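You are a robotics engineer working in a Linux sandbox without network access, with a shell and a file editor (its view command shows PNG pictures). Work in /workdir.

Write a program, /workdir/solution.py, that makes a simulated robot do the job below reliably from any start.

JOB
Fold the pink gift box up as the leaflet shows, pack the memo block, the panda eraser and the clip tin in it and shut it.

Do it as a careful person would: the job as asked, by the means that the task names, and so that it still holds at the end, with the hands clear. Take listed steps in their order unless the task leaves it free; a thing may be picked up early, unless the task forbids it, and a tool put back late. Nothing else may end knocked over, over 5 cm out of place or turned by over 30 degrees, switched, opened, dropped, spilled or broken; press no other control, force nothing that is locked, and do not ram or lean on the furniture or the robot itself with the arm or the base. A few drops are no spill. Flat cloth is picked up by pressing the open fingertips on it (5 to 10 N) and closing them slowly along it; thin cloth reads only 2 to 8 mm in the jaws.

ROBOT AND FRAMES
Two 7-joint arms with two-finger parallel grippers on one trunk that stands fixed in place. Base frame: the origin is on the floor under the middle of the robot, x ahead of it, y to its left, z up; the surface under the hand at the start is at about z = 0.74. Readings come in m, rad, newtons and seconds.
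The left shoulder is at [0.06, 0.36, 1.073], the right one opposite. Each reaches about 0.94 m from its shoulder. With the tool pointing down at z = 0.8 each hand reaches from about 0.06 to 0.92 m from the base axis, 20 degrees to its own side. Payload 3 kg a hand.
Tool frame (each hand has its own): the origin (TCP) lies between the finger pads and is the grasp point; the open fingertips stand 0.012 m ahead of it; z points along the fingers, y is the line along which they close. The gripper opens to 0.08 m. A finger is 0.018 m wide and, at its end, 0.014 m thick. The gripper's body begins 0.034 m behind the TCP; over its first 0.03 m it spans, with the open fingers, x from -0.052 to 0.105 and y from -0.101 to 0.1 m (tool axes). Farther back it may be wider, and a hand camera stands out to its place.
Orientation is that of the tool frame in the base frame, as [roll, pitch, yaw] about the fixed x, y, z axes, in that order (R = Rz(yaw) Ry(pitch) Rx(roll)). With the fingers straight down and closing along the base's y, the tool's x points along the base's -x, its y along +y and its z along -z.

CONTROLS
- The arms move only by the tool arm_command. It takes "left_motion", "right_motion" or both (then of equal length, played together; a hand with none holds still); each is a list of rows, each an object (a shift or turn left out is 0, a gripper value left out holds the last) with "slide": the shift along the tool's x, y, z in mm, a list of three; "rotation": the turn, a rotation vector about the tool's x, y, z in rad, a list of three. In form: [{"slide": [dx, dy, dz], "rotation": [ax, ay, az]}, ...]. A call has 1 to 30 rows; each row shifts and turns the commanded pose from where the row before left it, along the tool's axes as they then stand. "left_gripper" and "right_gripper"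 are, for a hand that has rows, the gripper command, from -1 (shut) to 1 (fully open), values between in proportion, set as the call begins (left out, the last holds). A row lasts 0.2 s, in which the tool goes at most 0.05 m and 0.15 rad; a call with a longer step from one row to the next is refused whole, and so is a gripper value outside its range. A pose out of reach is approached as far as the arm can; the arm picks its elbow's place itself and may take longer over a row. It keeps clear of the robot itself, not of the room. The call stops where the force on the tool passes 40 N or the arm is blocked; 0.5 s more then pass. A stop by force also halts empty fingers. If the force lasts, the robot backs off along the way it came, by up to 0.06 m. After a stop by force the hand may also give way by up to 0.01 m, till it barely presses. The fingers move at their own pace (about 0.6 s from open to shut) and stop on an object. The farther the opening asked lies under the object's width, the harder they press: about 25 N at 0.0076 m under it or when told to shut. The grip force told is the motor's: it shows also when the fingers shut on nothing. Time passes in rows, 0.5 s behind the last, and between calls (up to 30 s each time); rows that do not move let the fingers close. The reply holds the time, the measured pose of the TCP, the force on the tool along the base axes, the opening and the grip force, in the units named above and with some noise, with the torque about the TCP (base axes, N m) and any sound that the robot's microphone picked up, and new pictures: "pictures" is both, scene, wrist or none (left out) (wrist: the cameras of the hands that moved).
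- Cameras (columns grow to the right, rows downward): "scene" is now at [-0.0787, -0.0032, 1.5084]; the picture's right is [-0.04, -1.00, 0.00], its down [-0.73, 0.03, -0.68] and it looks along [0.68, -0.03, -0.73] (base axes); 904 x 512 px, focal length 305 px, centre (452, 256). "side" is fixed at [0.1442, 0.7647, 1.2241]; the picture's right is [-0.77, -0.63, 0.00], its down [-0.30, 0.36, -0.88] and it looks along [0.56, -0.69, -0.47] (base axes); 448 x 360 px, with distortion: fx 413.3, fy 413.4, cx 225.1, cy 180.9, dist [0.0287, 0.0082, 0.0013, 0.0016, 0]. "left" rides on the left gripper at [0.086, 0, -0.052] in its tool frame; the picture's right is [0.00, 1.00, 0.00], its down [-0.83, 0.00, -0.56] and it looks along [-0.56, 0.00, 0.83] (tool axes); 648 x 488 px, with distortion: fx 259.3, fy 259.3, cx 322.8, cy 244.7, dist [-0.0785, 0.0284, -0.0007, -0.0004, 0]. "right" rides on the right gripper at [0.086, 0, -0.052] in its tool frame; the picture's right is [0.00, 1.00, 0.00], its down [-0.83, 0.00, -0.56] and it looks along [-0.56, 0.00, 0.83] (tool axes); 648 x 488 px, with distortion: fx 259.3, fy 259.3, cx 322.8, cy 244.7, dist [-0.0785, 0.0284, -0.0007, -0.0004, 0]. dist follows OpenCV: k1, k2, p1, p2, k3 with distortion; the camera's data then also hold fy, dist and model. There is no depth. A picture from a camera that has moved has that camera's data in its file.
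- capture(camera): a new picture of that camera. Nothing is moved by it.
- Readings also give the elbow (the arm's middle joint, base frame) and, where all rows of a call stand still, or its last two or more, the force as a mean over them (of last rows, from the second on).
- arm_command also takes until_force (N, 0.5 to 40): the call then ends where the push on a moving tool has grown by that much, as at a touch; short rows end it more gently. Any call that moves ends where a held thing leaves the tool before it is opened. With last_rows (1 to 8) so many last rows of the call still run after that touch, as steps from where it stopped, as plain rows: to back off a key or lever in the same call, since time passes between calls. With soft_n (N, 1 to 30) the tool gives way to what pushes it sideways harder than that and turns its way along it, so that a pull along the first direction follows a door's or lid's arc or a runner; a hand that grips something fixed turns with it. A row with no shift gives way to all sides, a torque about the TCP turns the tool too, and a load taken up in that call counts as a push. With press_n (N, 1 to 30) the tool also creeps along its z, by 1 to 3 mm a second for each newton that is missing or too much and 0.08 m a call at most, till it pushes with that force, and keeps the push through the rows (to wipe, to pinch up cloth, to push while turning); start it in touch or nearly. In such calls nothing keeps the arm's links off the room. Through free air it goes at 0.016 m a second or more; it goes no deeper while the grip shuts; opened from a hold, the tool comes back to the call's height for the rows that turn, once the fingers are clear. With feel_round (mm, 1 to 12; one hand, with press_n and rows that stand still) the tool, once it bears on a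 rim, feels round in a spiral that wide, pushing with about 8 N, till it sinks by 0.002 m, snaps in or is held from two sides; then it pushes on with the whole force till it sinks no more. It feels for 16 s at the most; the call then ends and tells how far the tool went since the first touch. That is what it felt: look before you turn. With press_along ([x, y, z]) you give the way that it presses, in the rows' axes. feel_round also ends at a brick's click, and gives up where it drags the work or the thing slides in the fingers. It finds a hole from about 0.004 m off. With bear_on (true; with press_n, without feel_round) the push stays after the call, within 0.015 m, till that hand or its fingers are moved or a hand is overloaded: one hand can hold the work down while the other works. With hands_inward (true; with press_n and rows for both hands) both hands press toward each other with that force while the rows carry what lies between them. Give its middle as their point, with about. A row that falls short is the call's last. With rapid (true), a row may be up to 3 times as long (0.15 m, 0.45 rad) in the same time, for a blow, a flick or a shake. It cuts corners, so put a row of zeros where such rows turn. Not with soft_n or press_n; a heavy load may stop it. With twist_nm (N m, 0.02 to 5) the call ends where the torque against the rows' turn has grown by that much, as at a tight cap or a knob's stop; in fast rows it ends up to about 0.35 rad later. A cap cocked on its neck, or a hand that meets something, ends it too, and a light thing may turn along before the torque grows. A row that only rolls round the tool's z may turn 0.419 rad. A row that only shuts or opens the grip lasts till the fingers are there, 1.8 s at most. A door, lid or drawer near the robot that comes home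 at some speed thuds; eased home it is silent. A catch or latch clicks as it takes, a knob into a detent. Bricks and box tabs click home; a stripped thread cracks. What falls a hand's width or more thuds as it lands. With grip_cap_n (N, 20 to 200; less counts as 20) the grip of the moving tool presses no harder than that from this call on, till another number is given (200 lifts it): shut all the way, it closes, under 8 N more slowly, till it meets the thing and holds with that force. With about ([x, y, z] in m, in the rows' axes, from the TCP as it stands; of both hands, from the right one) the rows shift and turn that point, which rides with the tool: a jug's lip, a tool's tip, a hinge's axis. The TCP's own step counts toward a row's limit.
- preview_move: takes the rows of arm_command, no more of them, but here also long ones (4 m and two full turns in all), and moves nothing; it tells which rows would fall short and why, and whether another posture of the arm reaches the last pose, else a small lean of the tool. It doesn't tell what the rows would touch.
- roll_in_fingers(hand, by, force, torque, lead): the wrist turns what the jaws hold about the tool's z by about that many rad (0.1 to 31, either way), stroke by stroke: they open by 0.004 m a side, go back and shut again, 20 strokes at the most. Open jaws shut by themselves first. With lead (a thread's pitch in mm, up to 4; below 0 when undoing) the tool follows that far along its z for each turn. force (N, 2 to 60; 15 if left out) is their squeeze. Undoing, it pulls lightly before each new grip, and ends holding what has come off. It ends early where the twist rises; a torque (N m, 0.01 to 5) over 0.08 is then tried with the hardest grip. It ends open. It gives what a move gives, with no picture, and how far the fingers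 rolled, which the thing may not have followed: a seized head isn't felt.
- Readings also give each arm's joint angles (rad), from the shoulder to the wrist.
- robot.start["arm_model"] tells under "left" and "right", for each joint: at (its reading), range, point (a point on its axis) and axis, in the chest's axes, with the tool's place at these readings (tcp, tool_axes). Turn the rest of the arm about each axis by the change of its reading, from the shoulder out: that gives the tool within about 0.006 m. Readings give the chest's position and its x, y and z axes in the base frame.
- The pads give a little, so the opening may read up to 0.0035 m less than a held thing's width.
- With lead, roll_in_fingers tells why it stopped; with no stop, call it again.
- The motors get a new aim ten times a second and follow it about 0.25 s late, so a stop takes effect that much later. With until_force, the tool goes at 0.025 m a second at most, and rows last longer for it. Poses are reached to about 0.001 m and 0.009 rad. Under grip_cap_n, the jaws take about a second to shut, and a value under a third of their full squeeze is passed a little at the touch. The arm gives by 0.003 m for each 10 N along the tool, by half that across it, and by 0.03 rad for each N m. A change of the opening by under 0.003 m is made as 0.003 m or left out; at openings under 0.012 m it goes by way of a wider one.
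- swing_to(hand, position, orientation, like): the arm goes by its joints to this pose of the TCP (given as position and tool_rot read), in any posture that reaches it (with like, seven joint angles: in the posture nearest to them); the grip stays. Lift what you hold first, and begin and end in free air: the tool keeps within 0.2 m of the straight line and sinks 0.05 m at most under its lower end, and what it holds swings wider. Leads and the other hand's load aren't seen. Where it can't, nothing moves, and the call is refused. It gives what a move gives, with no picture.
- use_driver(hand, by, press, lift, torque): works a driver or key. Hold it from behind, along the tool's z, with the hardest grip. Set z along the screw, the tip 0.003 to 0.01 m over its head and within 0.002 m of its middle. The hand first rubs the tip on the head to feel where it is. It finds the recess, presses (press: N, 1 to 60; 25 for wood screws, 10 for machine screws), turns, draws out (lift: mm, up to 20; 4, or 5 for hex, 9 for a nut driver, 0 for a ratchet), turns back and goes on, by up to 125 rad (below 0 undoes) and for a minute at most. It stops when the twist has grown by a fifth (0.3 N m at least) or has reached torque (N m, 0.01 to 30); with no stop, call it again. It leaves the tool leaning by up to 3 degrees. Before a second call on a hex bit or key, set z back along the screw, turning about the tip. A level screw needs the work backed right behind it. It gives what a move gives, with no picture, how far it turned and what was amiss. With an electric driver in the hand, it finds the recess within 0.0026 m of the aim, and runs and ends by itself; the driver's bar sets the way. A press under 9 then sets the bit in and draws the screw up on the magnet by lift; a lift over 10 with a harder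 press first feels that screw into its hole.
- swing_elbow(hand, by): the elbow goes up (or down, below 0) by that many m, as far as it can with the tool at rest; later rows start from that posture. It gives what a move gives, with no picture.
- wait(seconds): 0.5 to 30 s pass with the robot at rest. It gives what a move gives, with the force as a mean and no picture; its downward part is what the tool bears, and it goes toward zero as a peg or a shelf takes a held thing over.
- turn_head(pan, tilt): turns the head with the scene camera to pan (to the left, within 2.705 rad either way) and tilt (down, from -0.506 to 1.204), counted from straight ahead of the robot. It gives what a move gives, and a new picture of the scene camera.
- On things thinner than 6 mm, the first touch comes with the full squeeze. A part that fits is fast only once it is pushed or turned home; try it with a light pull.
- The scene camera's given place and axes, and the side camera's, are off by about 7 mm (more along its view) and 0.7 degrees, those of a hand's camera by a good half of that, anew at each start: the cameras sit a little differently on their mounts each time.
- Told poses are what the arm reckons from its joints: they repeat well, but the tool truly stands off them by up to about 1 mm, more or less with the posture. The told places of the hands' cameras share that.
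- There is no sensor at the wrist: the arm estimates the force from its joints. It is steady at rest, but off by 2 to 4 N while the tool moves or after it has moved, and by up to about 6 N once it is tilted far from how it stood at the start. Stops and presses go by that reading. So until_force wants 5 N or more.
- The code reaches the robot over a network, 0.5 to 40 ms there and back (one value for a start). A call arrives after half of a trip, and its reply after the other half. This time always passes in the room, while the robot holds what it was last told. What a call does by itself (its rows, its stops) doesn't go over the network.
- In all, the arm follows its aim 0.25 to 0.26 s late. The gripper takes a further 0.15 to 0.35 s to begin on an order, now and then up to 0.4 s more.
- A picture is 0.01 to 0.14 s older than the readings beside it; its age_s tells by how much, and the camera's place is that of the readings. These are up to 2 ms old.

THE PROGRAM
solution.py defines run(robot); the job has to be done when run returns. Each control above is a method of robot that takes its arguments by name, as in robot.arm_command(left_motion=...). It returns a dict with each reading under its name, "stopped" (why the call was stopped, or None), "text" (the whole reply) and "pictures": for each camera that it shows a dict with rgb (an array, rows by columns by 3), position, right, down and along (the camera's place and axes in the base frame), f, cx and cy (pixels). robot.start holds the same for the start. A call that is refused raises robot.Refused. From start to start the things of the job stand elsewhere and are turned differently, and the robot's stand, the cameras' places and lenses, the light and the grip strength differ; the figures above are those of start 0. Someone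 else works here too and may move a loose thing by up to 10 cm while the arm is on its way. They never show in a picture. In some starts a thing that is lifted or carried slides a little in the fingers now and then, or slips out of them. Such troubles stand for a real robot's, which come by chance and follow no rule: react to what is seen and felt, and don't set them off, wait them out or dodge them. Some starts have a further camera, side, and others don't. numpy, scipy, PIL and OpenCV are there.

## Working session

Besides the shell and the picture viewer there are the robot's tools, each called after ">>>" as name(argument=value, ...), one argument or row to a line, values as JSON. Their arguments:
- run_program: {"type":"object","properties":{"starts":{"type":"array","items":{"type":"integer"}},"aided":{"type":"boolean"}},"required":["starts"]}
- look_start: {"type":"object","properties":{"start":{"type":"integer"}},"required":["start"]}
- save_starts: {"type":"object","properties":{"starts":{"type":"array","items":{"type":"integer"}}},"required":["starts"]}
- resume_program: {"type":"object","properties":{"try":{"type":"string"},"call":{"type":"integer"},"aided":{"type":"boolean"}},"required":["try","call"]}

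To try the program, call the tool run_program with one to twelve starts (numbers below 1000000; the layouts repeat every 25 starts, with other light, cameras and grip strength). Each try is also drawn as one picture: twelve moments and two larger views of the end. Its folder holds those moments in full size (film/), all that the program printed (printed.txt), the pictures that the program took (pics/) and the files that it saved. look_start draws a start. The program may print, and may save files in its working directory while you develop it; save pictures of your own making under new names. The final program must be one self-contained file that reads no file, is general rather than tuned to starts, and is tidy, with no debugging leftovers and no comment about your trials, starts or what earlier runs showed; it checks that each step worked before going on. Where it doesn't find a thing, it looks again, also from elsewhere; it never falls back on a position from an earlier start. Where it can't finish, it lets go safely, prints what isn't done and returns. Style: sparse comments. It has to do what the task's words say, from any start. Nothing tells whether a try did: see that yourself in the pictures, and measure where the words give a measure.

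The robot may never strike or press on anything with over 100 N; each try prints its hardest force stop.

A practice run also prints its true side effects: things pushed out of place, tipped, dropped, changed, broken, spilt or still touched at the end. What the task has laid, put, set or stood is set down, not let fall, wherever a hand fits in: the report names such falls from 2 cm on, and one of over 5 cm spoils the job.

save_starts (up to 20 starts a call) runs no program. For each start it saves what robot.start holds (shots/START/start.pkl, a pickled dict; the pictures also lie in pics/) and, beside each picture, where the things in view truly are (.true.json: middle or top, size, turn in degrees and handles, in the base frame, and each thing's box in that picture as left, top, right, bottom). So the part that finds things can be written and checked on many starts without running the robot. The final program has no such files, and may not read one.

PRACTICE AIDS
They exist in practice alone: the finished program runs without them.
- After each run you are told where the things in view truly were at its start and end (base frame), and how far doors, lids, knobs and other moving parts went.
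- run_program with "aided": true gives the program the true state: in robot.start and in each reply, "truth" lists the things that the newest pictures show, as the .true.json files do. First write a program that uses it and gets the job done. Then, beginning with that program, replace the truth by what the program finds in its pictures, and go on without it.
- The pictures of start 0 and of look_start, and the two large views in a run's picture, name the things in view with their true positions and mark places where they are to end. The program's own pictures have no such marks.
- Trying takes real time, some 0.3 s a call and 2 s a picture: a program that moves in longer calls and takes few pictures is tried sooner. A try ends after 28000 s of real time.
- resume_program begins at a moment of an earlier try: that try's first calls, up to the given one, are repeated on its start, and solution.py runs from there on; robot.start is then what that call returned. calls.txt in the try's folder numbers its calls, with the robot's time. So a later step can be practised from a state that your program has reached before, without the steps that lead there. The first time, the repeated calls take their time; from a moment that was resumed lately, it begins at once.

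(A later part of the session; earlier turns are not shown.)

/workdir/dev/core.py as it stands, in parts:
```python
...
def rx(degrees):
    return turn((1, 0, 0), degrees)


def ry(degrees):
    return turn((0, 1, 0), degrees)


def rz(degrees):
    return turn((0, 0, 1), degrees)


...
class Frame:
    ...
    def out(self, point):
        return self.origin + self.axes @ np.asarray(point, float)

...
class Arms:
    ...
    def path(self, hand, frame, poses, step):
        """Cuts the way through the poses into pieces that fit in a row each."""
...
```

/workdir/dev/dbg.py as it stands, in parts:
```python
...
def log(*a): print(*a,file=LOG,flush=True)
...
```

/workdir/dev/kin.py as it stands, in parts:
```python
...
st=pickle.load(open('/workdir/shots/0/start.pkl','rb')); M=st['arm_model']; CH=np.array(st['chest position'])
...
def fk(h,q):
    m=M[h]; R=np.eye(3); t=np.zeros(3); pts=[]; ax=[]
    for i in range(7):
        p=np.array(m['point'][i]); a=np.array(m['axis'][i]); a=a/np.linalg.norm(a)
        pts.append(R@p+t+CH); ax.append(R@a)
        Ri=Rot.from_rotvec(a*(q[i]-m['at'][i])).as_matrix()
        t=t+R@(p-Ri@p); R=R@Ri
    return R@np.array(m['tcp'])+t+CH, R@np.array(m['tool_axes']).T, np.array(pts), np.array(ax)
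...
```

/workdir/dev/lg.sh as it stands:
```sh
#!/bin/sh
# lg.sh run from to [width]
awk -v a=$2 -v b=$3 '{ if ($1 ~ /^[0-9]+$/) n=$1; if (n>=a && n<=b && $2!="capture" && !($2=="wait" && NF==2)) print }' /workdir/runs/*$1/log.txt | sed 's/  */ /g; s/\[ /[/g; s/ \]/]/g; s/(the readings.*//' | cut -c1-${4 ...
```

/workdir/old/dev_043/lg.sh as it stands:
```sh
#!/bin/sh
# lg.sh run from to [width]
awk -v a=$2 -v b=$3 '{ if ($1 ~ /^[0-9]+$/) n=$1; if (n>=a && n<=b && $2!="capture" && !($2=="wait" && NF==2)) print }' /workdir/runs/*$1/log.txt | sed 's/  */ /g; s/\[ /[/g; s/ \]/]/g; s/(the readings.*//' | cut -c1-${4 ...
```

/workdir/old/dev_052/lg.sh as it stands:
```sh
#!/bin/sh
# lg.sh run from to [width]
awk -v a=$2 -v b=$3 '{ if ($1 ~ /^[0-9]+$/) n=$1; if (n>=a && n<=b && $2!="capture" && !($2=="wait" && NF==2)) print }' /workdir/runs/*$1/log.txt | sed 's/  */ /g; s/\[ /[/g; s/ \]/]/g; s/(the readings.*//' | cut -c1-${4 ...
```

```bash
cd /workdir; for a in "4 36 41" "20 56 61" "7 62 67" "20 212 217" "20 309 314"; do set -- $a; echo "== $a"; dev/lg.sh 053_start$1 $2 $3 190; done
```

```text
== 4 36 41
FIT v10 left good 147 0.79 at [575.2 213.9] -22.4 doubt [0.2 0.2 0.1] err [-0.4 -1.] -0.3 
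37 l [1. 29.2 73.6] F [-2 1 4] w80 |o1 [0 1 1] 0 
38 l [0.5 29.3 22.5] F [0 3 0] w80 |o1 [0 1 1] 0 
39 l [0.4 29.2 15.3] e[0.4 -0.8 6.6] F [0 3 1] w80 |o1 [0 1 1] 0 TOUCH
HARD at call 40
40 l [4.5 31.1 15.2] ea7 F [-1 3 0] w80 |o1 [4 0 1] 2 stopped in row 10 (left hand): the force on the tool passed its limit at 40 N 
RETREAT Stuck('stopped in row 10 (left hand): the force on the tool passed its limit at 40 N (the call 40
41 l [7.5 28.5 39.8] e[0.3 -0.1 24.6] F [-1 0 0] w80 |o1 [0 -2 1] -10 
== 20 56 61
56 l [-154.2 55. 12.7] F [-3 3 3] w0/27N |o24 [0 2 1] 0 
57 l [-153. 55.7 12.6] e[-2. 0.7 -0.3] F [-5 4 2] w0/27N |o22 [1 2 1] 0 
58 l [-151. 55.7 24.6] e[-2. 0.7 -1.6] F [-4 4 -2] w0/28N |o24 [2 2 3] 0 1 ls=11 bw=-1 
59 l [-146.2 56.1 36.6] e[-3.2 1.1 -2.4] F [-7 4 -3] w0/28N |o24 [4 2 6] -1 3 fw=3 ls=19 rfe=2 lfe=2 
HARD at call 60
60 l [-142.2 55.5 41.4] e[-8.7 0.5 -8.2] F [1 2 1] w0/28N |o6 [4 2 2] -1 fw=1 ls=7 bw=0 stopped in row 3 (right hand): the force on the tool passed its limit at 40 N 
RETREAT Stuck('stopped in row 3 (right hand): the force on the tool passed its limit at 40 N (the call 60
61 l [-142.7 54.8 150.] F [2 2 1] w0/27N |o4 [4 2 1] -1 
== 7 62 67
62 l [-161.2 55.1 17.4] F [0 0 4] w0/30N |o25 [0 2 1] 0 
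63 l [-161.1 54.7 12.3] e[-0.1 -0.3 4.6] F [-2 -1 3] w0/29N |o25 [0 2 1] 0 TOUCH
64 l [-160.6 55.7 12.9] F [-1 0 3] w0/30N |o25 [0 2 1] 0 
65 l [-160.9 55.6 13.2] F [-1 0 4] w0/29N |o25 [0 2 1] 0 
HARD at call 66
66 l [-151.6 56.6 12.9] e[-5.6 1.6 0.1] F [0 0 3] w0/29N |o5 [3 1 1] -1 stopped in row 10 (right hand): the force on the tool passed its limit at 40 N 
RETREAT Stuck('stopped in row 10 (right hand): the force on the tool passed its limit at 40 N (the call 66
67 l [-152. 56.4 149.5] F [1 2 3] w0/29N |o4 [3 1 1] -1 
== 20 212 217
212 r [-0.2 -67.7 33.7] e[-0.2 -0.9 4.] F [0 -3 7] w31/4N |o21 [0 0 1] 0 iw=45 fw=90 lfe=92 rfe=92 
213 r [-0.6 -68. 27.1] e[-0.6 -1.2 3.4] F [1 -2 6] w31/4N |o22 [0 0 1] 0 iw=51 
214 r [-0.5 -67.6 22.1] e[-0.5 -0.8 4.4] F [-1 -2 7] w31/3N |o22 [0 0 1] 0 iw=54 
HARD at call 215
215 r [0.6 -77.4 22.] e[0.6 -4.4 4.3] F [-1 -1 0] w9/37N |o5 [1 1 2] 0 iw=110 wt=70 lfe=90 rfe=90 ls=88 stopped in row 4 (left hand): the force on the tool passed its limit at 40 N 
216 r [0.8 -77.2 22.] F [-1 0 0] w34 |o5 [1 1 2] 0 fw=90 iw=108 
RETREAT Stuck('stopped in row 4 (left hand): the force on the tool passed its limit at 40 N (the r call 216
217 l [11.1 190.5 39.4] e[1.6 2.6 24.5] F [1 1 0] w80 |o2 [1 1 2] 0 rs=88 
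== 20 309 314
309 r [0.3 -68. 31.] F [-1 -2 2] w31 |o23 [0 0 1] 0 
310 r [0.5 -67.8 25.3] e[0.5 -1. 1.6] F [-1 -3 3] w31 |o23 [0 0 1] 0 
311 r [0.2 -68. 19.] F [-3 -2 4] w31 |o22 [0 0 1] 0 iw=100 wt=80 
HARD at call 312
312 r [0.8 -70. 18.6] e[0.8 3. 0.9] F [-1 1 -1] w9/37N |o7 [1 8 2] 0 iw=97 wt=84 rbe=91 rs=89 heard: click, click stopped in row 3 (left hand): the force on the tool passed its limit at 40 N
313 r [1.6 -70.2 18.9] F [-1 -1 0] w34 |o4 [0 8 1] 0 iw=96 
RETREAT Stuck('stopped in row 3 (left hand): the force on the tool passed its limit at 40 N (the r call 313
314 l [11.7 190.7 39.7] e[0.7 0.9 24.8] F [1 1 1] w80 |o1 [1 8 1] 0 
```

```bash
cd /workdir; python - <<'E'
from PIL import Image
ims=[Image.open(f'runs/053_start3/film/{n}.png') for n in ('09_619s','10_691s')]
print(ims[0].size)
W=sum(i.size[0] for i in ims); m=Image.new('RGB',(W,ims[0].size[1])); x=0
for i in ims: m.paste(i,(x,0)); x+=i.size[0]
m.thumbnail((1400,700)); m.save('pics/a.png')
import sys; sys.path.insert(0,'dev')
from kin import *
np.set_printoptions(precision=0,suppress=True,linewidth=150)
J={int(l.split()[0]):np.array(l.split()[1:],float) for l in open('runs/053_start3/joints.txt')}
for n in (274,275,331):
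    for h,q in (('left',J[n][:7]),('right',J[n][7:])):
        x,R,P,A=fk(h,q); print(n,h,(x*1000),'elbow',P[3]*1000,'wrist',P[4]*1000,P[5]*1000,P[6]*1000)
print(M['left']['range'],M['right']['range'])
E
```

```text
(640, 400)
274 left [454. 336. 781.] elbow [ 226.  401. 1351.] wrist [368. 352. 988.] [368. 352. 988.] [454. 353. 880.]
274 right [559. 249. 757.] elbow [ 274. -124. 1143.] wrist [487. 135. 937.] [487. 135. 937.] [559. 217. 852.]
275 left [466. 336. 782.] elbow [ 229.  401. 1349.] wrist [380. 354. 990.] [380. 354. 990.] [466. 353. 881.]
275 right [562. 246. 757.] elbow [ 275. -125. 1143.] wrist [489. 133. 938.] [489. 133. 938.] [562. 215. 852.]
331 left [454. 337. 783.] elbow [ 224.  382. 1354.] wrist [372. 342. 992.] [372. 342. 992.] [455. 354. 882.]
331 right [556. 248. 758.] elbow [ 289. -138. 1144.] wrist [490. 127. 936.] [490. 127. 936.] [556. 216. 853.]
[[-2.86234, 2.86234], [-1.72788, 1.72788], [-2.86234, 2.86234], [0.10472, 3.03687], [-2.86234, 2.86234], [-0.57596, 3.12414], [-3.64774, 2.07694]] [[-2.86234, 2.86234], [-1.72788, 1.72788], [-2.86234, 2.86234], [0.10472, 3.03687], [-2.86234, 2.86234], [-0.57596, 3.12414], [-3.64774, 2.07694]]
```

View /workdir/pics/a.png

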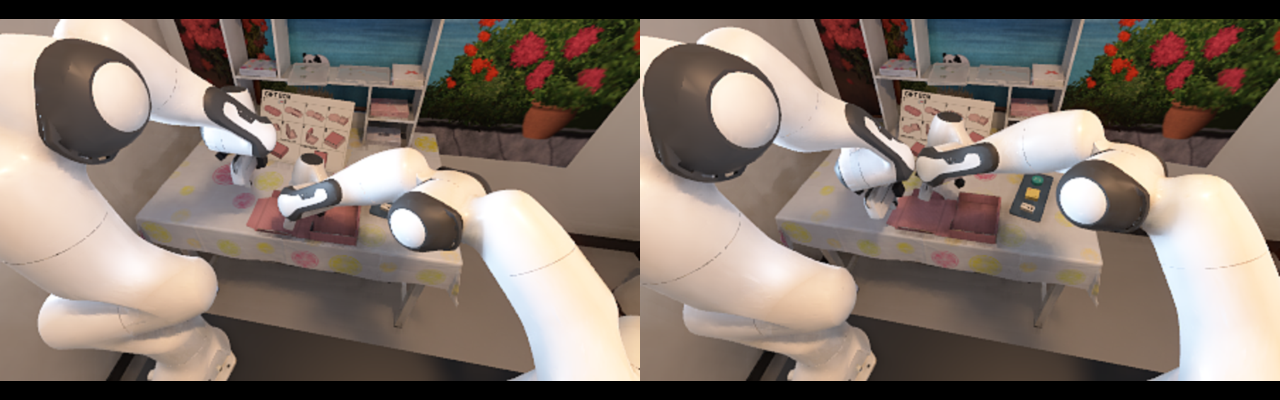

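```bash
cd /workdir; cat > dev/clear.py <<'E'
import sys,re,glob; sys.path.insert(0,'/workdir/dev')
from kin import *
np.set_printoptions(precision=0,suppress=True,linewidth=170)
def spheres(h,q):
    x,R,P,A=fk(h,q); P=P*1000; x=x*1000; S=[]
    w=P[4]; z=A[4]*np.sign(A[4]@(w-P[3])); y=A[5]*SG
    for a,b,r in ((85,0,46),(85,-50,40),(78,-100,36),(55,-150,40),(20,-210,55),(0,-270,58),(0,-330,60),(15,0,52),(-5,0,48)): S.append((w+a*y+b*z,r,'fore'))
    S.append((P[3],70,'elbow'))
    for d,r in ((115,46),(160,46),(210,46),(240,42)): S.append((x-R[:,2]*d,r,'wrist'))
    S.append(((w+x-R[:,2]*210)/2,48,'wrist'))
    for yy in (-75,-38,0,38,75):
        for d in (60,85): S.append((x-R[:,2]*d+R[:,1]*yy,28,'hand'))
    S.append((x-R[:,2]*65+R[:,0]*82,24,'cam'))
    return S
def gap(ql,qr,only=None):
    L,Rr=spheres('left',ql),spheres('right',qr)
    return min((round(float(np.linalg.norm(a[0]-b[0])-a[1]-b[1])),a[2],b[2]) for a in L for b in Rr if not only or a[2] in only or b[2] in only)
def joints(run): return {int(l.split()[0]):np.array(l.split()[1:],float) for l in open(glob.glob(f'/workdir/runs/{run}/joints.txt')[0])}
SG=1
J=joints('053_start3')[275]; x,R,P,A=fk('left',J[:7]); SG=1 if A[5][1]<0 else -1
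if __name__=='__main__':
    for run in sys.argv[1:]:
        J=joints(run); st={int(m[1]):m[0] for m in re.findall(r'STAGE (\w+) .* call (\d+)',open(f'/workdir/runs/{run}/log.txt').read())}
        best={}
        for n,q in J.items():
            s=max(k for k in st if k<n); g=gap(q[:7],q[7:]); best.setdefault(s,[]).append((g,n))
        print(run,' | '.join('%s %d %s/%s @%d'%(st[s][:9],*min(v)[0],min(v)[1]) for s,v in best.items() if min(v)[0][0]<60))
E
python dev/clear.py 053_start{2,3,4,7,12,20,21,23}; python - <<'E'
import sys; sys.path.insert(0,'/workdir/dev')
from clear import *
for r,ns in (('3',(274,275,303,331)),('2',(270,271)),('20',(357,)),('7',(291,292,321)),('12',(272,273)),('21',(270,271))):
    J=joints('053_start'+r); print(r,[(n,gap(J[n][:7],J[n][7:])) for n in ns])
E
```

```text
053_start2 fold_side 21 fore/wrist @93 | raise_fro 25 hand/hand @173 | fold_lid 15 fore/wrist @253 | pack_all 57 fore/wrist @377 | shut 50 hand/hand @438
053_start3 fold_side 43 fore/wrist @96 | raise_fro 24 hand/hand @177 | fold_lid 21 fore/wrist @257
053_start4 prepare 45 fore/wrist @22 | fold_side 0 fore/wrist @121 | raise_fro 22 hand/hand @201
053_start7 fold_side 32 fore/wrist @50 | raise_fro 22 hand/hand @194 | fold_lid 21 fore/wrist @274 | fold_back 59 hand/wrist @389 | shut 54 hand/hand @489
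053_start12 fold_side 22 fore/wrist @96 | fold_ears 57 fore/wrist @136 | raise_fro 22 hand/hand @176 | fold_lid 10 fore/wrist @255 | fold_back 55 hand/wrist @354 | pack_all 51 fore/wrist @403 | shut 54 hand/hand @465
053_start20 fold_side 14 fore/wrist @108 | fold_ears 59 fore/wrist @145 | raise_fro 23 hand/hand @186 | roll_fron 59 fore/hand @287 | fold_lid 8 fore/wrist @355 | fold_back 56 hand/wrist @433 | pack_all 55 fore/wrist @509 | shut 56 hand/hand @543
053_start21 prepare 53 fore/wrist @22 | fold_side 9 fore/wrist @97 | raise_fro 23 hand/hand @173 | fold_lid 12 fore/wrist @253 | fold_back 58 hand/wrist @342 | pack_all 57 fore/wrist @391 | shut 55 hand/hand @452
053_start23 fold_side 28 fore/wrist @94 | raise_fro 22 hand/hand @175 | fold_lid 24 fore/wrist @255 | fold_back 56 hand/wrist @321 | shut 53 hand/hand @430
3 [(274, (65, 'hand', 'hand')), (275, (67, 'hand', 'wrist')), (303, (66, 'hand', 'hand')), (331, (67, 'hand', 'hand'))]
2 [(270, (62, 'hand', 'hand')), (271, (62, 'hand', 'hand'))]
20 [(357, (61, 'hand', 'hand'))]
7 [(291, (64, 'hand', 'hand')), (292, (65, 'hand', 'hand')), (321, (63, 'hand', 'hand'))]
12 [(272, (64, 'hand', 'hand')), (273, (65, 'hand', 'hand'))]
21 [(270, (64, 'hand', 'hand')), (271, (64, 'hand', 'hand'))]
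```

```bash
cd /workdir; python - <<'E'
import sys; sys.path.insert(0,'/workdir/dev')
import clear
from clear import *
J=joints('053_start3')[275]
for h,q in (('left',J[:7]),('right',J[7:])):
    x,R,P,A=fk(h,q); print(h); print(np.round(P*1000)); print(np.round(A*100))
for sg in (1,-1):
  clear.SG=sg
  for r,ns in (('3',(274,275,303,331)),('2',(270,271)),('20',(357,)),('7',(291,292,321)),('12',(272,273)),('21',(270,271))):
    J=joints('053_start'+r); print(sg,r,[(n,gap(J[n][:7],J[n][7:],['fore'])) for n in ns])
E
ls runs/053_start3/pics | tail -5
```

```text
left
[[  60.  360. 1073.]
 [  60.  360. 1073.]
 [ 150.  402. 1373.]
 [ 229.  401. 1349.]
 [ 380.  354.  990.]
 [ 380.  354.  990.]
 [ 466.  353.  881.]]
[[   0.    0. -100.]
 [ -43.   90.    0.]
 [ -29.  -14.  -95.]
 [  -2.   99.  -14.]
 [ -18.   13.   97.]
 [ -20.   97.  -17.]
 [   0.   17.   99.]]
right
[[  60. -360. 1073.]
 [  60. -360. 1073.]
 [ 253. -155. 1216.]
 [ 275. -125. 1143.]
 [ 489.  133.  938.]
 [ 489.  133.  938.]
 [ 562.  215.  852.]]
[[  0.   0. 100.]
 [-73.  69.   0.]
 [ 61.  65.  45.]
 [-75.  66.   5.]
 [ 45.  56. -69.]
 [-58.  78.  26.]
 [  0.  32. -95.]]
1 3 [(274, (71, 'fore', 'fore')), (275, (71, 'fore', 'fore')), (303, (75, 'fore', 'fore')), (331, (72, 'fore', 'fore'))]
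1 2 [(270, (74, 'fore', 'fore')), (271, (72, 'fore', 'fore'))]
1 20 [(357, (70, 'fore', 'fore'))]
1 7 [(291, (77, 'fore', 'fore')), (292, (72, 'fore', 'fore')), (321, (74, 'fore', 'fore'))]
1 12 [(272, (78, 'fore', 'fore')), (273, (75, 'fore', 'fore'))]
1 21 [(270, (81, 'fore', 'fore')), (271, (75, 'fore', 'fore'))]
-1 3 [(274, (82, 'fore', 'fore')), (275, (81, 'fore', 'fore')), (303, (76, 'fore', 'wrist')), (331, (78, 'fore', 'fore'))]
-1 2 [(270, (84, 'fore', 'fore')), (271, (77, 'fore', 'fore'))]
-1 20 [(357, (78, 'fore', 'fore'))]
-1 7 [(291, (87, 'fore', 'fore')), (292, (78, 'fore', 'fore')), (321, (73, 'fore', 'wrist'))]
-1 12 [(272, (85, 'fore', 'fore')), (273, (73, 'fore', 'wrist'))]
-1 21 [(270, (88, 'fore', 'fore')), (271, (72, 'fore', 'wrist'))]
461_left.png
469_left.json
469_left.png
480_left.json
480_left.png
```

View /workdir/runs/053_start3/film/10_691s.png

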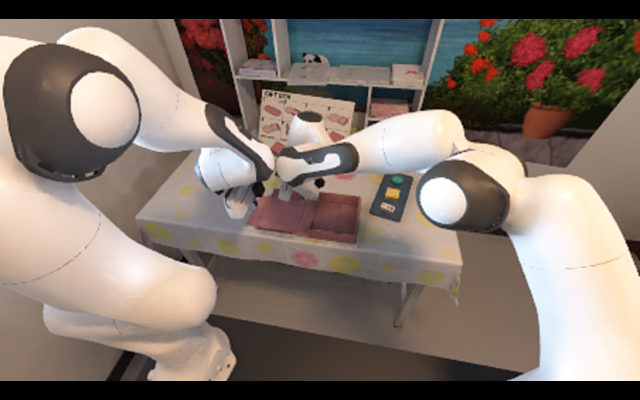

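```bash
cd /workdir; sed -i 's/y=A\[5\]\*SG/y=A[5]*(1 if h=="right" else -1)/; /^SG=1/d; /^J=joints(.053_start3/d' dev/clear.py; python dev/clear.py 053_start{2,3,4,7,12,20,21,23}; python - <<'E'
import sys; sys.path.insert(0,'/workdir/dev')
from clear import *
for r,ns in (('3',(274,275,303,331)),('2',(270,271)),('20',(357,)),('7',(291,292,321)),('12',(272,273)),('21',(270,271))):
    J=joints('053_start'+r); print(r,[(n,gap(J[n][:7],J[n][7:],['fore'])) for n in ns])
E
```

```text
053_start2 prepare 44 fore/fore @23 | fold_side 21 fore/wrist @93 | fold_ears 46 fore/fore @133 | raise_fro 25 hand/hand @173 | fold_lid 2 fore/fore @271 | pack_all 57 fore/wrist @377 | shut 50 hand/hand @438
053_start3 prepare 38 fore/fore @25 | fold_side 37 fore/fore @99 | fold_ears 35 fore/fore @136 | raise_fro 24 hand/hand @177 | fold_lid 0 fore/fore @330
053_start4 prepare 45 fore/wrist @22 | fold_side 0 fore/wrist @121 | fold_ears 42 fore/fore @161 | raise_fro 22 hand/hand @201 | roll_fron 50 fore/fore @324
053_start7 prepare 49 fore/fore @22 | fold_side 32 fore/wrist @50 | fold_ears 46 fore/fore @154 | raise_fro 22 hand/hand @194 | fold_lid 3 fore/fore @292 | fold_back 17 hand/fore @388 | shut 54 hand/hand @489
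053_start12 fold_side 22 fore/wrist @96 | fold_ears 35 fore/fore @136 | raise_fro 22 hand/hand @176 | fold_lid 6 fore/fore @276 | fold_back 28 fore/fore @354 | pack_all 51 fore/wrist @403 | shut 44 fore/fore @465
053_start20 prepare 41 fore/fore @22 | fold_side 14 fore/wrist @108 | fold_ears 44 fore/fore @145 | raise_fro 23 hand/hand @186 | roll_fron 59 fore/hand @287 | fold_lid 1 fore/fore @357 | fold_back 24 hand/fore @432 | pack_all 55 fore/wrist @509 | shut 56 hand/hand @543
053_start21 prepare 35 fore/fore @22 | fold_side 9 fore/wrist @97 | fold_ears 44 fore/fore @133 | raise_fro 23 hand/hand @173 | fold_lid 6 fore/fore @271 | fold_back 30 fore/fore @342 | pack_all 57 fore/wrist @391 | shut 52 fore/fore @452
053_start23 prepare 12 fore/fore @23 | fold_side 19 fore/fore @97 | fold_ears 38 fore/fore @135 | raise_fro 22 hand/hand @175 | fold_lid 10 fore/fore @273 | fold_back 13 fore/fore @320 | pack_all 48 fore/fore @349 | shut 37 fore/fore @430
3 [(274, (5, 'fore', 'fore')), (275, (4, 'fore', 'fore')), (303, (6, 'fore', 'fore')), (331, (4, 'fore', 'fore'))]
2 [(270, (8, 'fore', 'fore')), (271, (2, 'fore', 'fore'))]
20 [(357, (1, 'fore', 'fore'))]
7 [(291, (11, 'fore', 'fore')), (292, (3, 'fore', 'fore')), (321, (5, 'fore', 'fore'))]
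12 [(272, (11, 'fore', 'fore')), (273, (7, 'fore', 'fore'))]
21 [(270, (14, 'fore', 'fore')), (271, (6, 'fore', 'fore'))]
```

```bash
cd /workdir; cat > dev/t12.py <<'E'
import sys; sys.path.insert(0,'/workdir/dev')
from clear import *
LEFT,RIGHT=rz(-90)@DOWN,rz(90)@DOWN
J=joints('053_start3')
np.set_printoptions(precision=2)
for h,a,b in (('left',260,274),('right',240,274),('left',245,255)):
    s=slice(0,7) if h=='left' else slice(7,14)
    a=min(k for k in J if k>=a); x,R,_,_=fk(h,J[b][s]); print(h,ik(h,x,R,J[a][s])[0],J[b][s])
for box in ((560,80),(560,135),(600,150),(601,110)):
  for name,rp,rR,lv,lR in (('now',(0,165),rx(18)@RIGHT,253,rx(-10)@LEFT),('l0',(0,165),rx(18)@RIGHT,253,LEFT),('l-18',(0,165),rx(18)@RIGHT,253,rx(-18)@LEFT),
     ('r150',(0,150),rx(18)@RIGHT,253,rx(-10)@LEFT),('r22',(0,165),rx(22)@RIGHT,253,rx(-10)@LEFT),('lback10',(0,165),rx(18)@RIGHT,253,ry(-10)@rx(-10)@LEFT),('lfwd10',(0,165),rx(18)@RIGHT,253,ry(10)@rx(-10)@LEFT),
     ('rback8',(0,165),ry(-8)@rx(18)@RIGHT,253,rx(-10)@LEFT),('rfwd8',(0,165),ry(8)@rx(18)@RIGHT,253,rx(-10)@LEFT),('combo',(0,155),rx(21)@RIGHT,255,rx(-18)@LEFT)):
    P=lambda u,v,z:np.array([box[0]+u,box[1]+v,740+z])/1000
    qr,e,a,_=ik('right',P(*rp,15),rR,J[274][7:]); out=[]; ql=J[274][:7]
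    for u,z in ((-146,16),(-105,43),(-72,28),(72,28),(105,43),(146,16)):
        ql=ik('left',P(u,lv,z),lR,ql)[0]; g=gap(ql,qr); out.append('%d%s%s'%(g[0],g[1][0],g[2][0]))
    print(box,name,'err %.0f'%e,*out)
E
python dev/t12.py
```

```text
left [-0.23  0.29  0.3   2.69  0.48  0.19 -1.98] [-0.46  0.31  0.47  2.71  0.21  0.16 -1.78]
right [ 0.72  1.11  0.19  1.24  0.09  0.57 -0.87] [ 0.82  1.1   0.06  1.23  0.28  0.58 -0.96]
left [-0.11  0.78  0.12  1.79  0.16  0.59 -1.71] [-0.31  0.82  0.33  1.79 -0.12  0.58 -1.54]
(560, 80) now err 0 54ff 0ff -7ff 5fw 17fw 28fw
(560, 80) l0 err 0 51hh 21ff -4ff -11fw -9fw -1fw
(560, 80) l-18 err 0 65ff 22ff 20ff 29fw 45fw 56fw
(560, 80) r150 err 0 63ff 9ff 4ff 19fw 30fw 40fw
(560, 80) r22 err 0 59ff 5ff -1ff 19fw 31fw 40fw
(560, 80) lback10 err 0 62hh 66hh 42ff 6fw 3fw 6fw
(560, 80) lfwd10 err 0 0ff 6ff 3ff 18fw 39fw 55fw
(560, 80) rback8 err 0 49ff 17ff 13ff 10fw 29fw 46fw
(560, 80) rfwd8 err 0 61hh 1ff -10ff 9fw 13fw 14fw
(560, 80) combo err 0 76ff 35ff 33ff 51fw 65fw 74fw
(560, 135) now err 0 31ff 1ff -5ff 0fw 16fw 29fw
(560, 135) l0 err 0 39ff 9ff -13ff -22fw -15fw -2fw
(560, 135) l-18 err 0 19ff 32ff 31ff 29fw 46fw 58fw
(560, 135) r150 err 0 40ff 11ff 6ff 14fw 28fw 40fw
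(560, 135) r22 err 0 36ff 8ff 2ff 15fw 29fw 40fw
(560, 135) lback10 err 0 62hh 58ff 27ff -5fw -1fw 5fw
(560, 135) lfwd10 err 0 -2ff 9ff 8ff 16fw 39fw 54fw
(560, 135) rback8 err 0 28ff 21ff 18ff 8fw 30fw 49fw
(560, 135) rfwd8 err 2 48ff -1ff -10ff 3fw 11fw 15fw
(560, 135) combo err 0 35ff 45ff 45ff 50fw 66fw 76fw
(600, 150) now err 20 16ff 15ff 13ff 20fw 37fw 52fw
(600, 150) l0 err 20 29ff 7ff -7ff -7fw 5fw 19fw
(600, 150) l-18 err 20 33ff 47ff 48ff 50fw 68fw 81fw
(600, 150) r150 err 11 25ff 21ff 17ff 25fw 40fw 54fw
(600, 150) r22 err 14 21ff 19ff 16ff 28fw 44fw 57fw
(600, 150) lback10 err 20 77hh 37ff 17ff 9fw 18fw 29fw
(600, 150) lfwd10 err 20 11ff 25ff 29ff 38fw 61fw 72fw
(600, 150) rback8 err 11 15ff 26ff 25ff 21fw 43fw 58fw
(600, 150) rfwd8 err 30 29ff 17ff 14ff 27fw 40fw 52fw
(600, 150) combo err 11 43ff 55ff 55ff 61fw 77fw 89fw
(601, 110) now err 0 23ff 1ff -8ff 4fw 17fw 28fw
(601, 110) l0 err 0 42ff 11ff -13ff -17fw -13fw -2fw
(601, 110) l-18 err 0 11ff 22ff 19ff 29fw 45fw 56fw
(601, 110) r150 err 0 31ff 11ff 3ff 17fw 29fw 40fw
(601, 110) r22 err 0 28ff 8ff -1ff 18fw 31fw 40fw
(601, 110) lback10 err 0 62hh 46ff 17ff 0fw 1fw 6fw
(601, 110) lfwd10 err 0 0ff 6ff 3ff 18fw 39fw 51fw
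(601, 110) rback8 err 0 17ff 15ff 10ff 9fw 29fw 47fw
(601, 110) rfwd8 err 10 40ff 9ff -2ff 14fw 21fw 26fw
(601, 110) combo err 0 26ff 36ff 33ff 51fw 65fw 74fw
```

```bash
cd /workdir; python - <<'E'
import sys; sys.path.insert(0,'/workdir/dev')
from clear import *
for r in ('23','21','3','4'):
    J=joints('053_start'+r); print(r,[(n,gap(J[n][:7],J[n][7:])[0]) for n in range(1,34) if n in J and gap(J[n][:7],J[n][7:])[0]<80])
for r,a,b in (('23',312,326),('7',382,394),('4',112,126)):
    J=joints('053_start'+r); print(r,[(n,*gap(J[n][:7],J[n][7:])) for n in range(a,b) if n in J and gap(J[n][:7],J[n][7:])[0]<50])
LEFT,RIGHT=rz(-90)@DOWN,rz(90)@DOWN
J=joints('053_start4')[121]
for box in ((590,200),(560,230),(650,180),(550,180)):
  for name,rR,lR in (('now',RIGHT,LEFT),('l-8',RIGHT,rx(-8)@LEFT),('l-8 r5',rx(5)@RIGHT,rx(-8)@LEFT),('l-12',RIGHT,rx(-12)@LEFT)):
    P=lambda u,v,z:np.array([box[0]+u,box[1]+v,740+z])/1000
    qr,e,a,_=ik('right',P(10,-160,15),rR,J[7:]); out=[]; ql=J[:7]
    for u,z in ((-160,16),(-105,52),(-66,28),(66,28),(105,52),(160,16)):
        ql=ik('left',P(u,0,z),lR,ql)[0]; g=gap(ql,qr); out.append('%d%s%s'%(g[0],g[1][0],g[2][0]))
    print(box,name,'err %.0f'%e,*out)
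E
dev/lg.sh 053_start23 20 25; dev/lg.sh 053_start23 317 323
```

```text
23 [(23, 12), (24, 13)]
21 [(13, 78), (14, 77), (22, 35), (23, 36)]
3 [(25, 38), (26, 38)]
4 [(13, 72), (14, 72), (22, 45), (23, 45)]
23 [(320, 13, 'fore', 'fore'), (321, 13, 'fore', 'fore'), (325, 48, 'wrist', 'fore')]
7 [(388, 17, 'hand', 'fore'), (389, 17, 'hand', 'fore'), (393, 40, 'wrist', 'fore')]
4 [(118, 32, 'fore', 'fore'), (119, 31, 'fore', 'fore'), (121, 0, 'fore', 'wrist'), (122, 0, 'fore', 'wrist'), (123, 9, 'fore', 'wrist'), (124, 9, 'fore', 'wrist'), (125, 2, 'fore', 'wrist')]
(590, 200) now err 0 67wf 60wf 36ff 27ff 16fw 17fw
(590, 200) l-8 err 0 94wf 54ff 31ff 33fw 28fw 35fw
(590, 200) l-8 r5 err 0 103wf 60ff 39ff 50ff 49fw 52fw
(590, 200) l-12 err 0 105wf 47ff 31ff 37fw 36fw 45fw
(560, 230) now err 0 75wf 68ff 38ff 22fw 12fw 15fw
(560, 230) l-8 err 0 102wf 47ff 31ff 26fw 23fw 33fw
(560, 230) l-8 r5 err 0 111wf 54ff 39ff 44fw 44fw 49fw
(560, 230) l-12 err 0 113wf 37ff 31ff 30fw 31fw 43fw
(650, 180) now err 0 57wf 49wf 27ff 18ff 15fw 17fw
(650, 180) l-8 err 0 85wf 52ff 26ff 36ff 31fw 37fw
(650, 180) l-8 r5 err 0 94wf 61ff 35ff 42ff 52fw 54fw
(650, 180) l-12 err 0 95ff 49ff 27ff 42fw 40fw 47fw
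(550, 180) now err 0 70wf 63wf 48ff 34ff 22fw 21fw
(550, 180) l-8 err 0 97wf 62ff 43ff 37fw 32fw 37fw
(550, 180) l-8 r5 err 0 104wf 68ff 49ff 53ff 52fw 54fw
(550, 180) l-12 err 0 108wf 56ff 44ff 40fw 38fw 46fw
20 r [-24.9 -117.2 200.5] F [0 1 0] w80 |o1 [-1 0 1] 1 
CAL [3.0, -5.1, -3.88, -0.32, -0.51, -0.56] [-2.15, 3.68, -6.74, -0.03, -0.29, -0.02] err [-0.4 -0.6] -0.2
23 l [-0.3 69.5 199.5] F [2 -1 0] w80 |o1 [0 1 1] -0 
317 l [0.3 293.9 27.7] F [1 1 0] w3/22N |o18 [1 1 2] 0 lf=70 
318 l [0.3 256.1 134.5] F [2 4 -1] w3/22N |o19 [1 1 3] 0 1 lf=54 fw=90 lfe=91 rfe=91 l=15 
319 l [0.1 166.2 207.1] F [2 0 -1] w3/22N |o20 [1 1 2] 0 lf=40 fw=90 lfe=90 rfe=90 l=16 
320 l [-0.2 52. 225.5] F [6 2 0] w3/21N |o16 [0 2 2] 1 lf=27 l=14 
322 l [-0. 212. 154.6] e[-0. 1.8 -0.1] F [1 3 4] w3/22N |o19 [1 2 1] 0 lf=97 l=7 
```

```bash
cd /workdir; dev/lg.sh 053_start4 214 262 200
```

```text
214 r [1.3 -156.2 86.] F [0 -4 1] w0/23N |o23 [0 0 1] -0 iw=8 wt=9 fw=44 
215 r [1. -89.9 106.4] F [1 -1 1] w0/24N |o23 [0 0 2] -0 iw=7 wt=8 fw=87 
216 wait wt=7
217 r [0.6 -116.2 105.9] F [0 1 0] w0/24N |o23 [0 0 3] -0 1 iw=4 wt=4 fw=74 bw=1 
218 r [0.8 -119.1 200.9] F [-1 1 -1] w80 |o24 [0 0 1] -0 bw=-0 iw=1 wt=1 fw=46 
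FIT v25 right good 156 0.96 at [563.9 182.8] 0.3 doubt [0.4 0.3 0.1] err [-0.3 0.7] -0.2 front=48(46.0) top=-2(0.8)
DONE raise_front edge 406.0 goal [560. 180.] tray -50.107971278019306
STAGE roll_front () call 220 t=421
221 r [0.6 -214.2 70.7] F [0 1 1] w45 |o21 [0 -1 2] -0 
222 r [0.8 -115.5 94.4] F [1 0 -1] w45 |o24 [1 -1 3] -0 1 iw=3 wt=4 fw=89 bw=1 
223 r [1.3 -78.2 68.6] e[1.3 -0.5 2.] F [1 -3 3] w45 |o24 [1 -1 1] -0 wt=44 iw=13 fw=91 bw=-0 
224 r [1.4 -72.7 47.8] e[1.4 1.2 3.1] F [0 1 4] w45 |o24 [1 -1 1] -0 wt=81 fw=89 rfe=93 lfe=93 rs=88 
225 r [1.7 -71.5 45.6] e[1.7 0.3 2.8] F [-1 0 4] w38 |o23 [1 -1 1] -0 wt=97 fw=88 rfe=91 lfe=91 rs=90 
226 r [1.9 -69.4 42.6] e[1.9 -0.8 3.] F [-1 -3 4] w33/3N |o23 [1 -1 1] -0 iw=28 ls=90 
HARD at call 227
227 r [2.4 -68.4 41.8] e[2.4 -1.6 12.1] ea4 F [1 3 1] w31 |o3 [2 1 2] -0 wt=96 iw=39 rfe=90 lfe=90 stopped in row 4 (left hand): the force on the tool passed its limit at 40 N 
228 r [2.4 -69.2 41.6] F [1 3 1] w34 |o4 [2 1 2] -0 iw=37 
RETREAT Stuck('stopped in row 4 (left hand): the force on the tool passed its limit at 40 N (the r call 228
229 l [9.9 190.4 39.] e[0.8 1.3 24.1] F [2 1 0] w80 |o2 [2 -1 1] -0 iw=36 
230 l [9.9 189.9 150.5] F [0 2 0] w80 |o2 [2 -1 1] -0 
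231 r [2.9 -70. 149.4] e[0.5 -1.6 -0.6] F [1 1 -1] w33 |o3 [2 9 1] -0 iw=21 wt=55 fw=51 rfe=89 lfe=89 rbe=92 rs=87 ls=87 lbe=92 
232 l [10.2 189.6 150.6] F [1 2 1] w80 |o1 [2 9 1] -0 
233 r [2.9 -70. 149.1] e[0.5 -1.6 -0.9] F [1 1 -1] w33 |o3 [2 9 1] -0 
234 r [1.6 -101.6 298.8] e[1.6 -1.6 -1.2] F [0 1 -1] w80 |o3 [2 9 1] -0 
235 r [-0.5 -99.9 300.3] F [1 0 0] w80 |o3 [2 9 1] -0 
FIT v26 right good 164 0.74 at [565.6 190.] -0.4 doubt [0.3 0.7 0.1] err [-0. -1.6] -0.2 front=50(None) top=47(54.9) inner=30(21.1)
238 r [-0.5 -100.8 300.3] F [1 0 0] w80 |o3 [0 2 1] 0 
239 l [10.8 189.4 73.5] F [1 3 1] w80 |o1 [0 2 1] 0 
240 l [11. 189.3 23.7] F [-1 1 1] w80 |o1 [0 2 1] 0 
241 l [10.8 189.6 15.3] e[0.8 -0.4 6.6] F [0 4 2] w80 |o1 [0 2 2] 0 TOUCH
242 l [11.1 189.6 15.] F [-7 4 21] w80 |o1 [0 2 2] 0 
243 r [-0.9 -101.1 300.6] F [1 0 0] w80 |o23 [0 2 2] 0 
FIT v27 right good 166 0.75 at [565.9 190.2] -0.5 doubt [0.3 0.7 0.1] err [-0.3 -1.3] -0.3 
246 r [-0.7 -128. 52.] e[-0.7 -1.8 1.] F [1 0 2] w64 |o23 [0 2 2] 0 wt=64 iw=24 fw=50 
247 r [-0.2 -70.8 69.6] e[-0.2 -2.5 1.3] F [2 0 1] w64 |o22 [0 2 1] 0 iw=21 wt=55 fw=78 
248 r [-0.4 -73.2 65.5] e[-0.4 -2.5 1.] F [1 0 2] w58 |o22 [0 2 1] 0 iw=22 wt=57 fw=77 
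249 r [0. -77.5 63.2] e[0. -4.4 0.5] F [0 -4 2] w55/18N |o23 [1 2 1] 0 iw=33 fw=70 
250 r [0.1 -81.7 61.] e[0.1 -5.7 0.3] F [2 -5 1] w54/25N |o23 [1 2 1] 0 iw=39 fw=64 
251 r [0.8 -82.3 49.5] e[0.8 -6.3 4.8] F [-1 -10 8] w50/26N |o24 [2 3 1] 0 iw=46 wt=70 fw=56 lfe=91 rfe=90 
252 r [0.5 -75.3 47.6] e[0.5 -1.5 4.8] F [2 0 7] w47/25N |o24 [2 3 1] 0 iw=75 wt=46 fw=66 lfe=104 rfe=104 ls=92 
253 r [0.1 -71.1 44.3] e[0.1 -1.5 4.7] F [0 -2 7] w45/26N |o24 [1 3 1] 0 iw=111 wt=8 fw=72 lfe=105 rfe=105 rs=92 
254 r [0.5 -69.6 41.5] e[0.5 -2.8 11.8] F [-4 -11 21] w44/29N |o23 [1 3 1] 0 iw=125 fw=76 wt=-8 
255 r [0.8 -68.8 40.] e[0.8 -2. 16.3] F [-7 -13 29] w44/29N |o23 [1 3 1] 0 fw=76 
HARD at call 256
256 r [1.1 -66.9 39.7] e[1.1 -0.1 22.] F [0 -1 3] w43/28N |o8 [2 4 1] 0 stopped in row 3 (right hand): the force on the tool passed its limit at 41 N 
257 r [1. -67. 39.8] F [1 0 0] w43/28N |o8 [2 4 2] 0 wt=-9 
RETREAT Stuck('stopped in row 3 (right hand): the force on the tool passed its limit at 41 N (the call 257
258 l [13.1 191.3 39.] e[2.5 1.9 24.] F [1 2 0] w80 |o2 [2 4 2] 0 
259 l [13.1 191.4 149.7] F [1 2 0] w80 |o2 [2 4 2] 0 iw=126 
260 r [1.7 -67.5 149.3] F [0 2 -1] w42/26N |o3 [2 2 90] 0 15 iw=130 fw=60 wt=-11 lfe=88 rfe=88 ls=91 rs=91 
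261 l [13. 191.4 149.9] F [0 3 0] w80 |o2 [2 2 90] 0 15 
262 r [1.7 -67.5 149.1] F [0 2 -1] w42/27N |o3 [2 2 90] 0 15 
```

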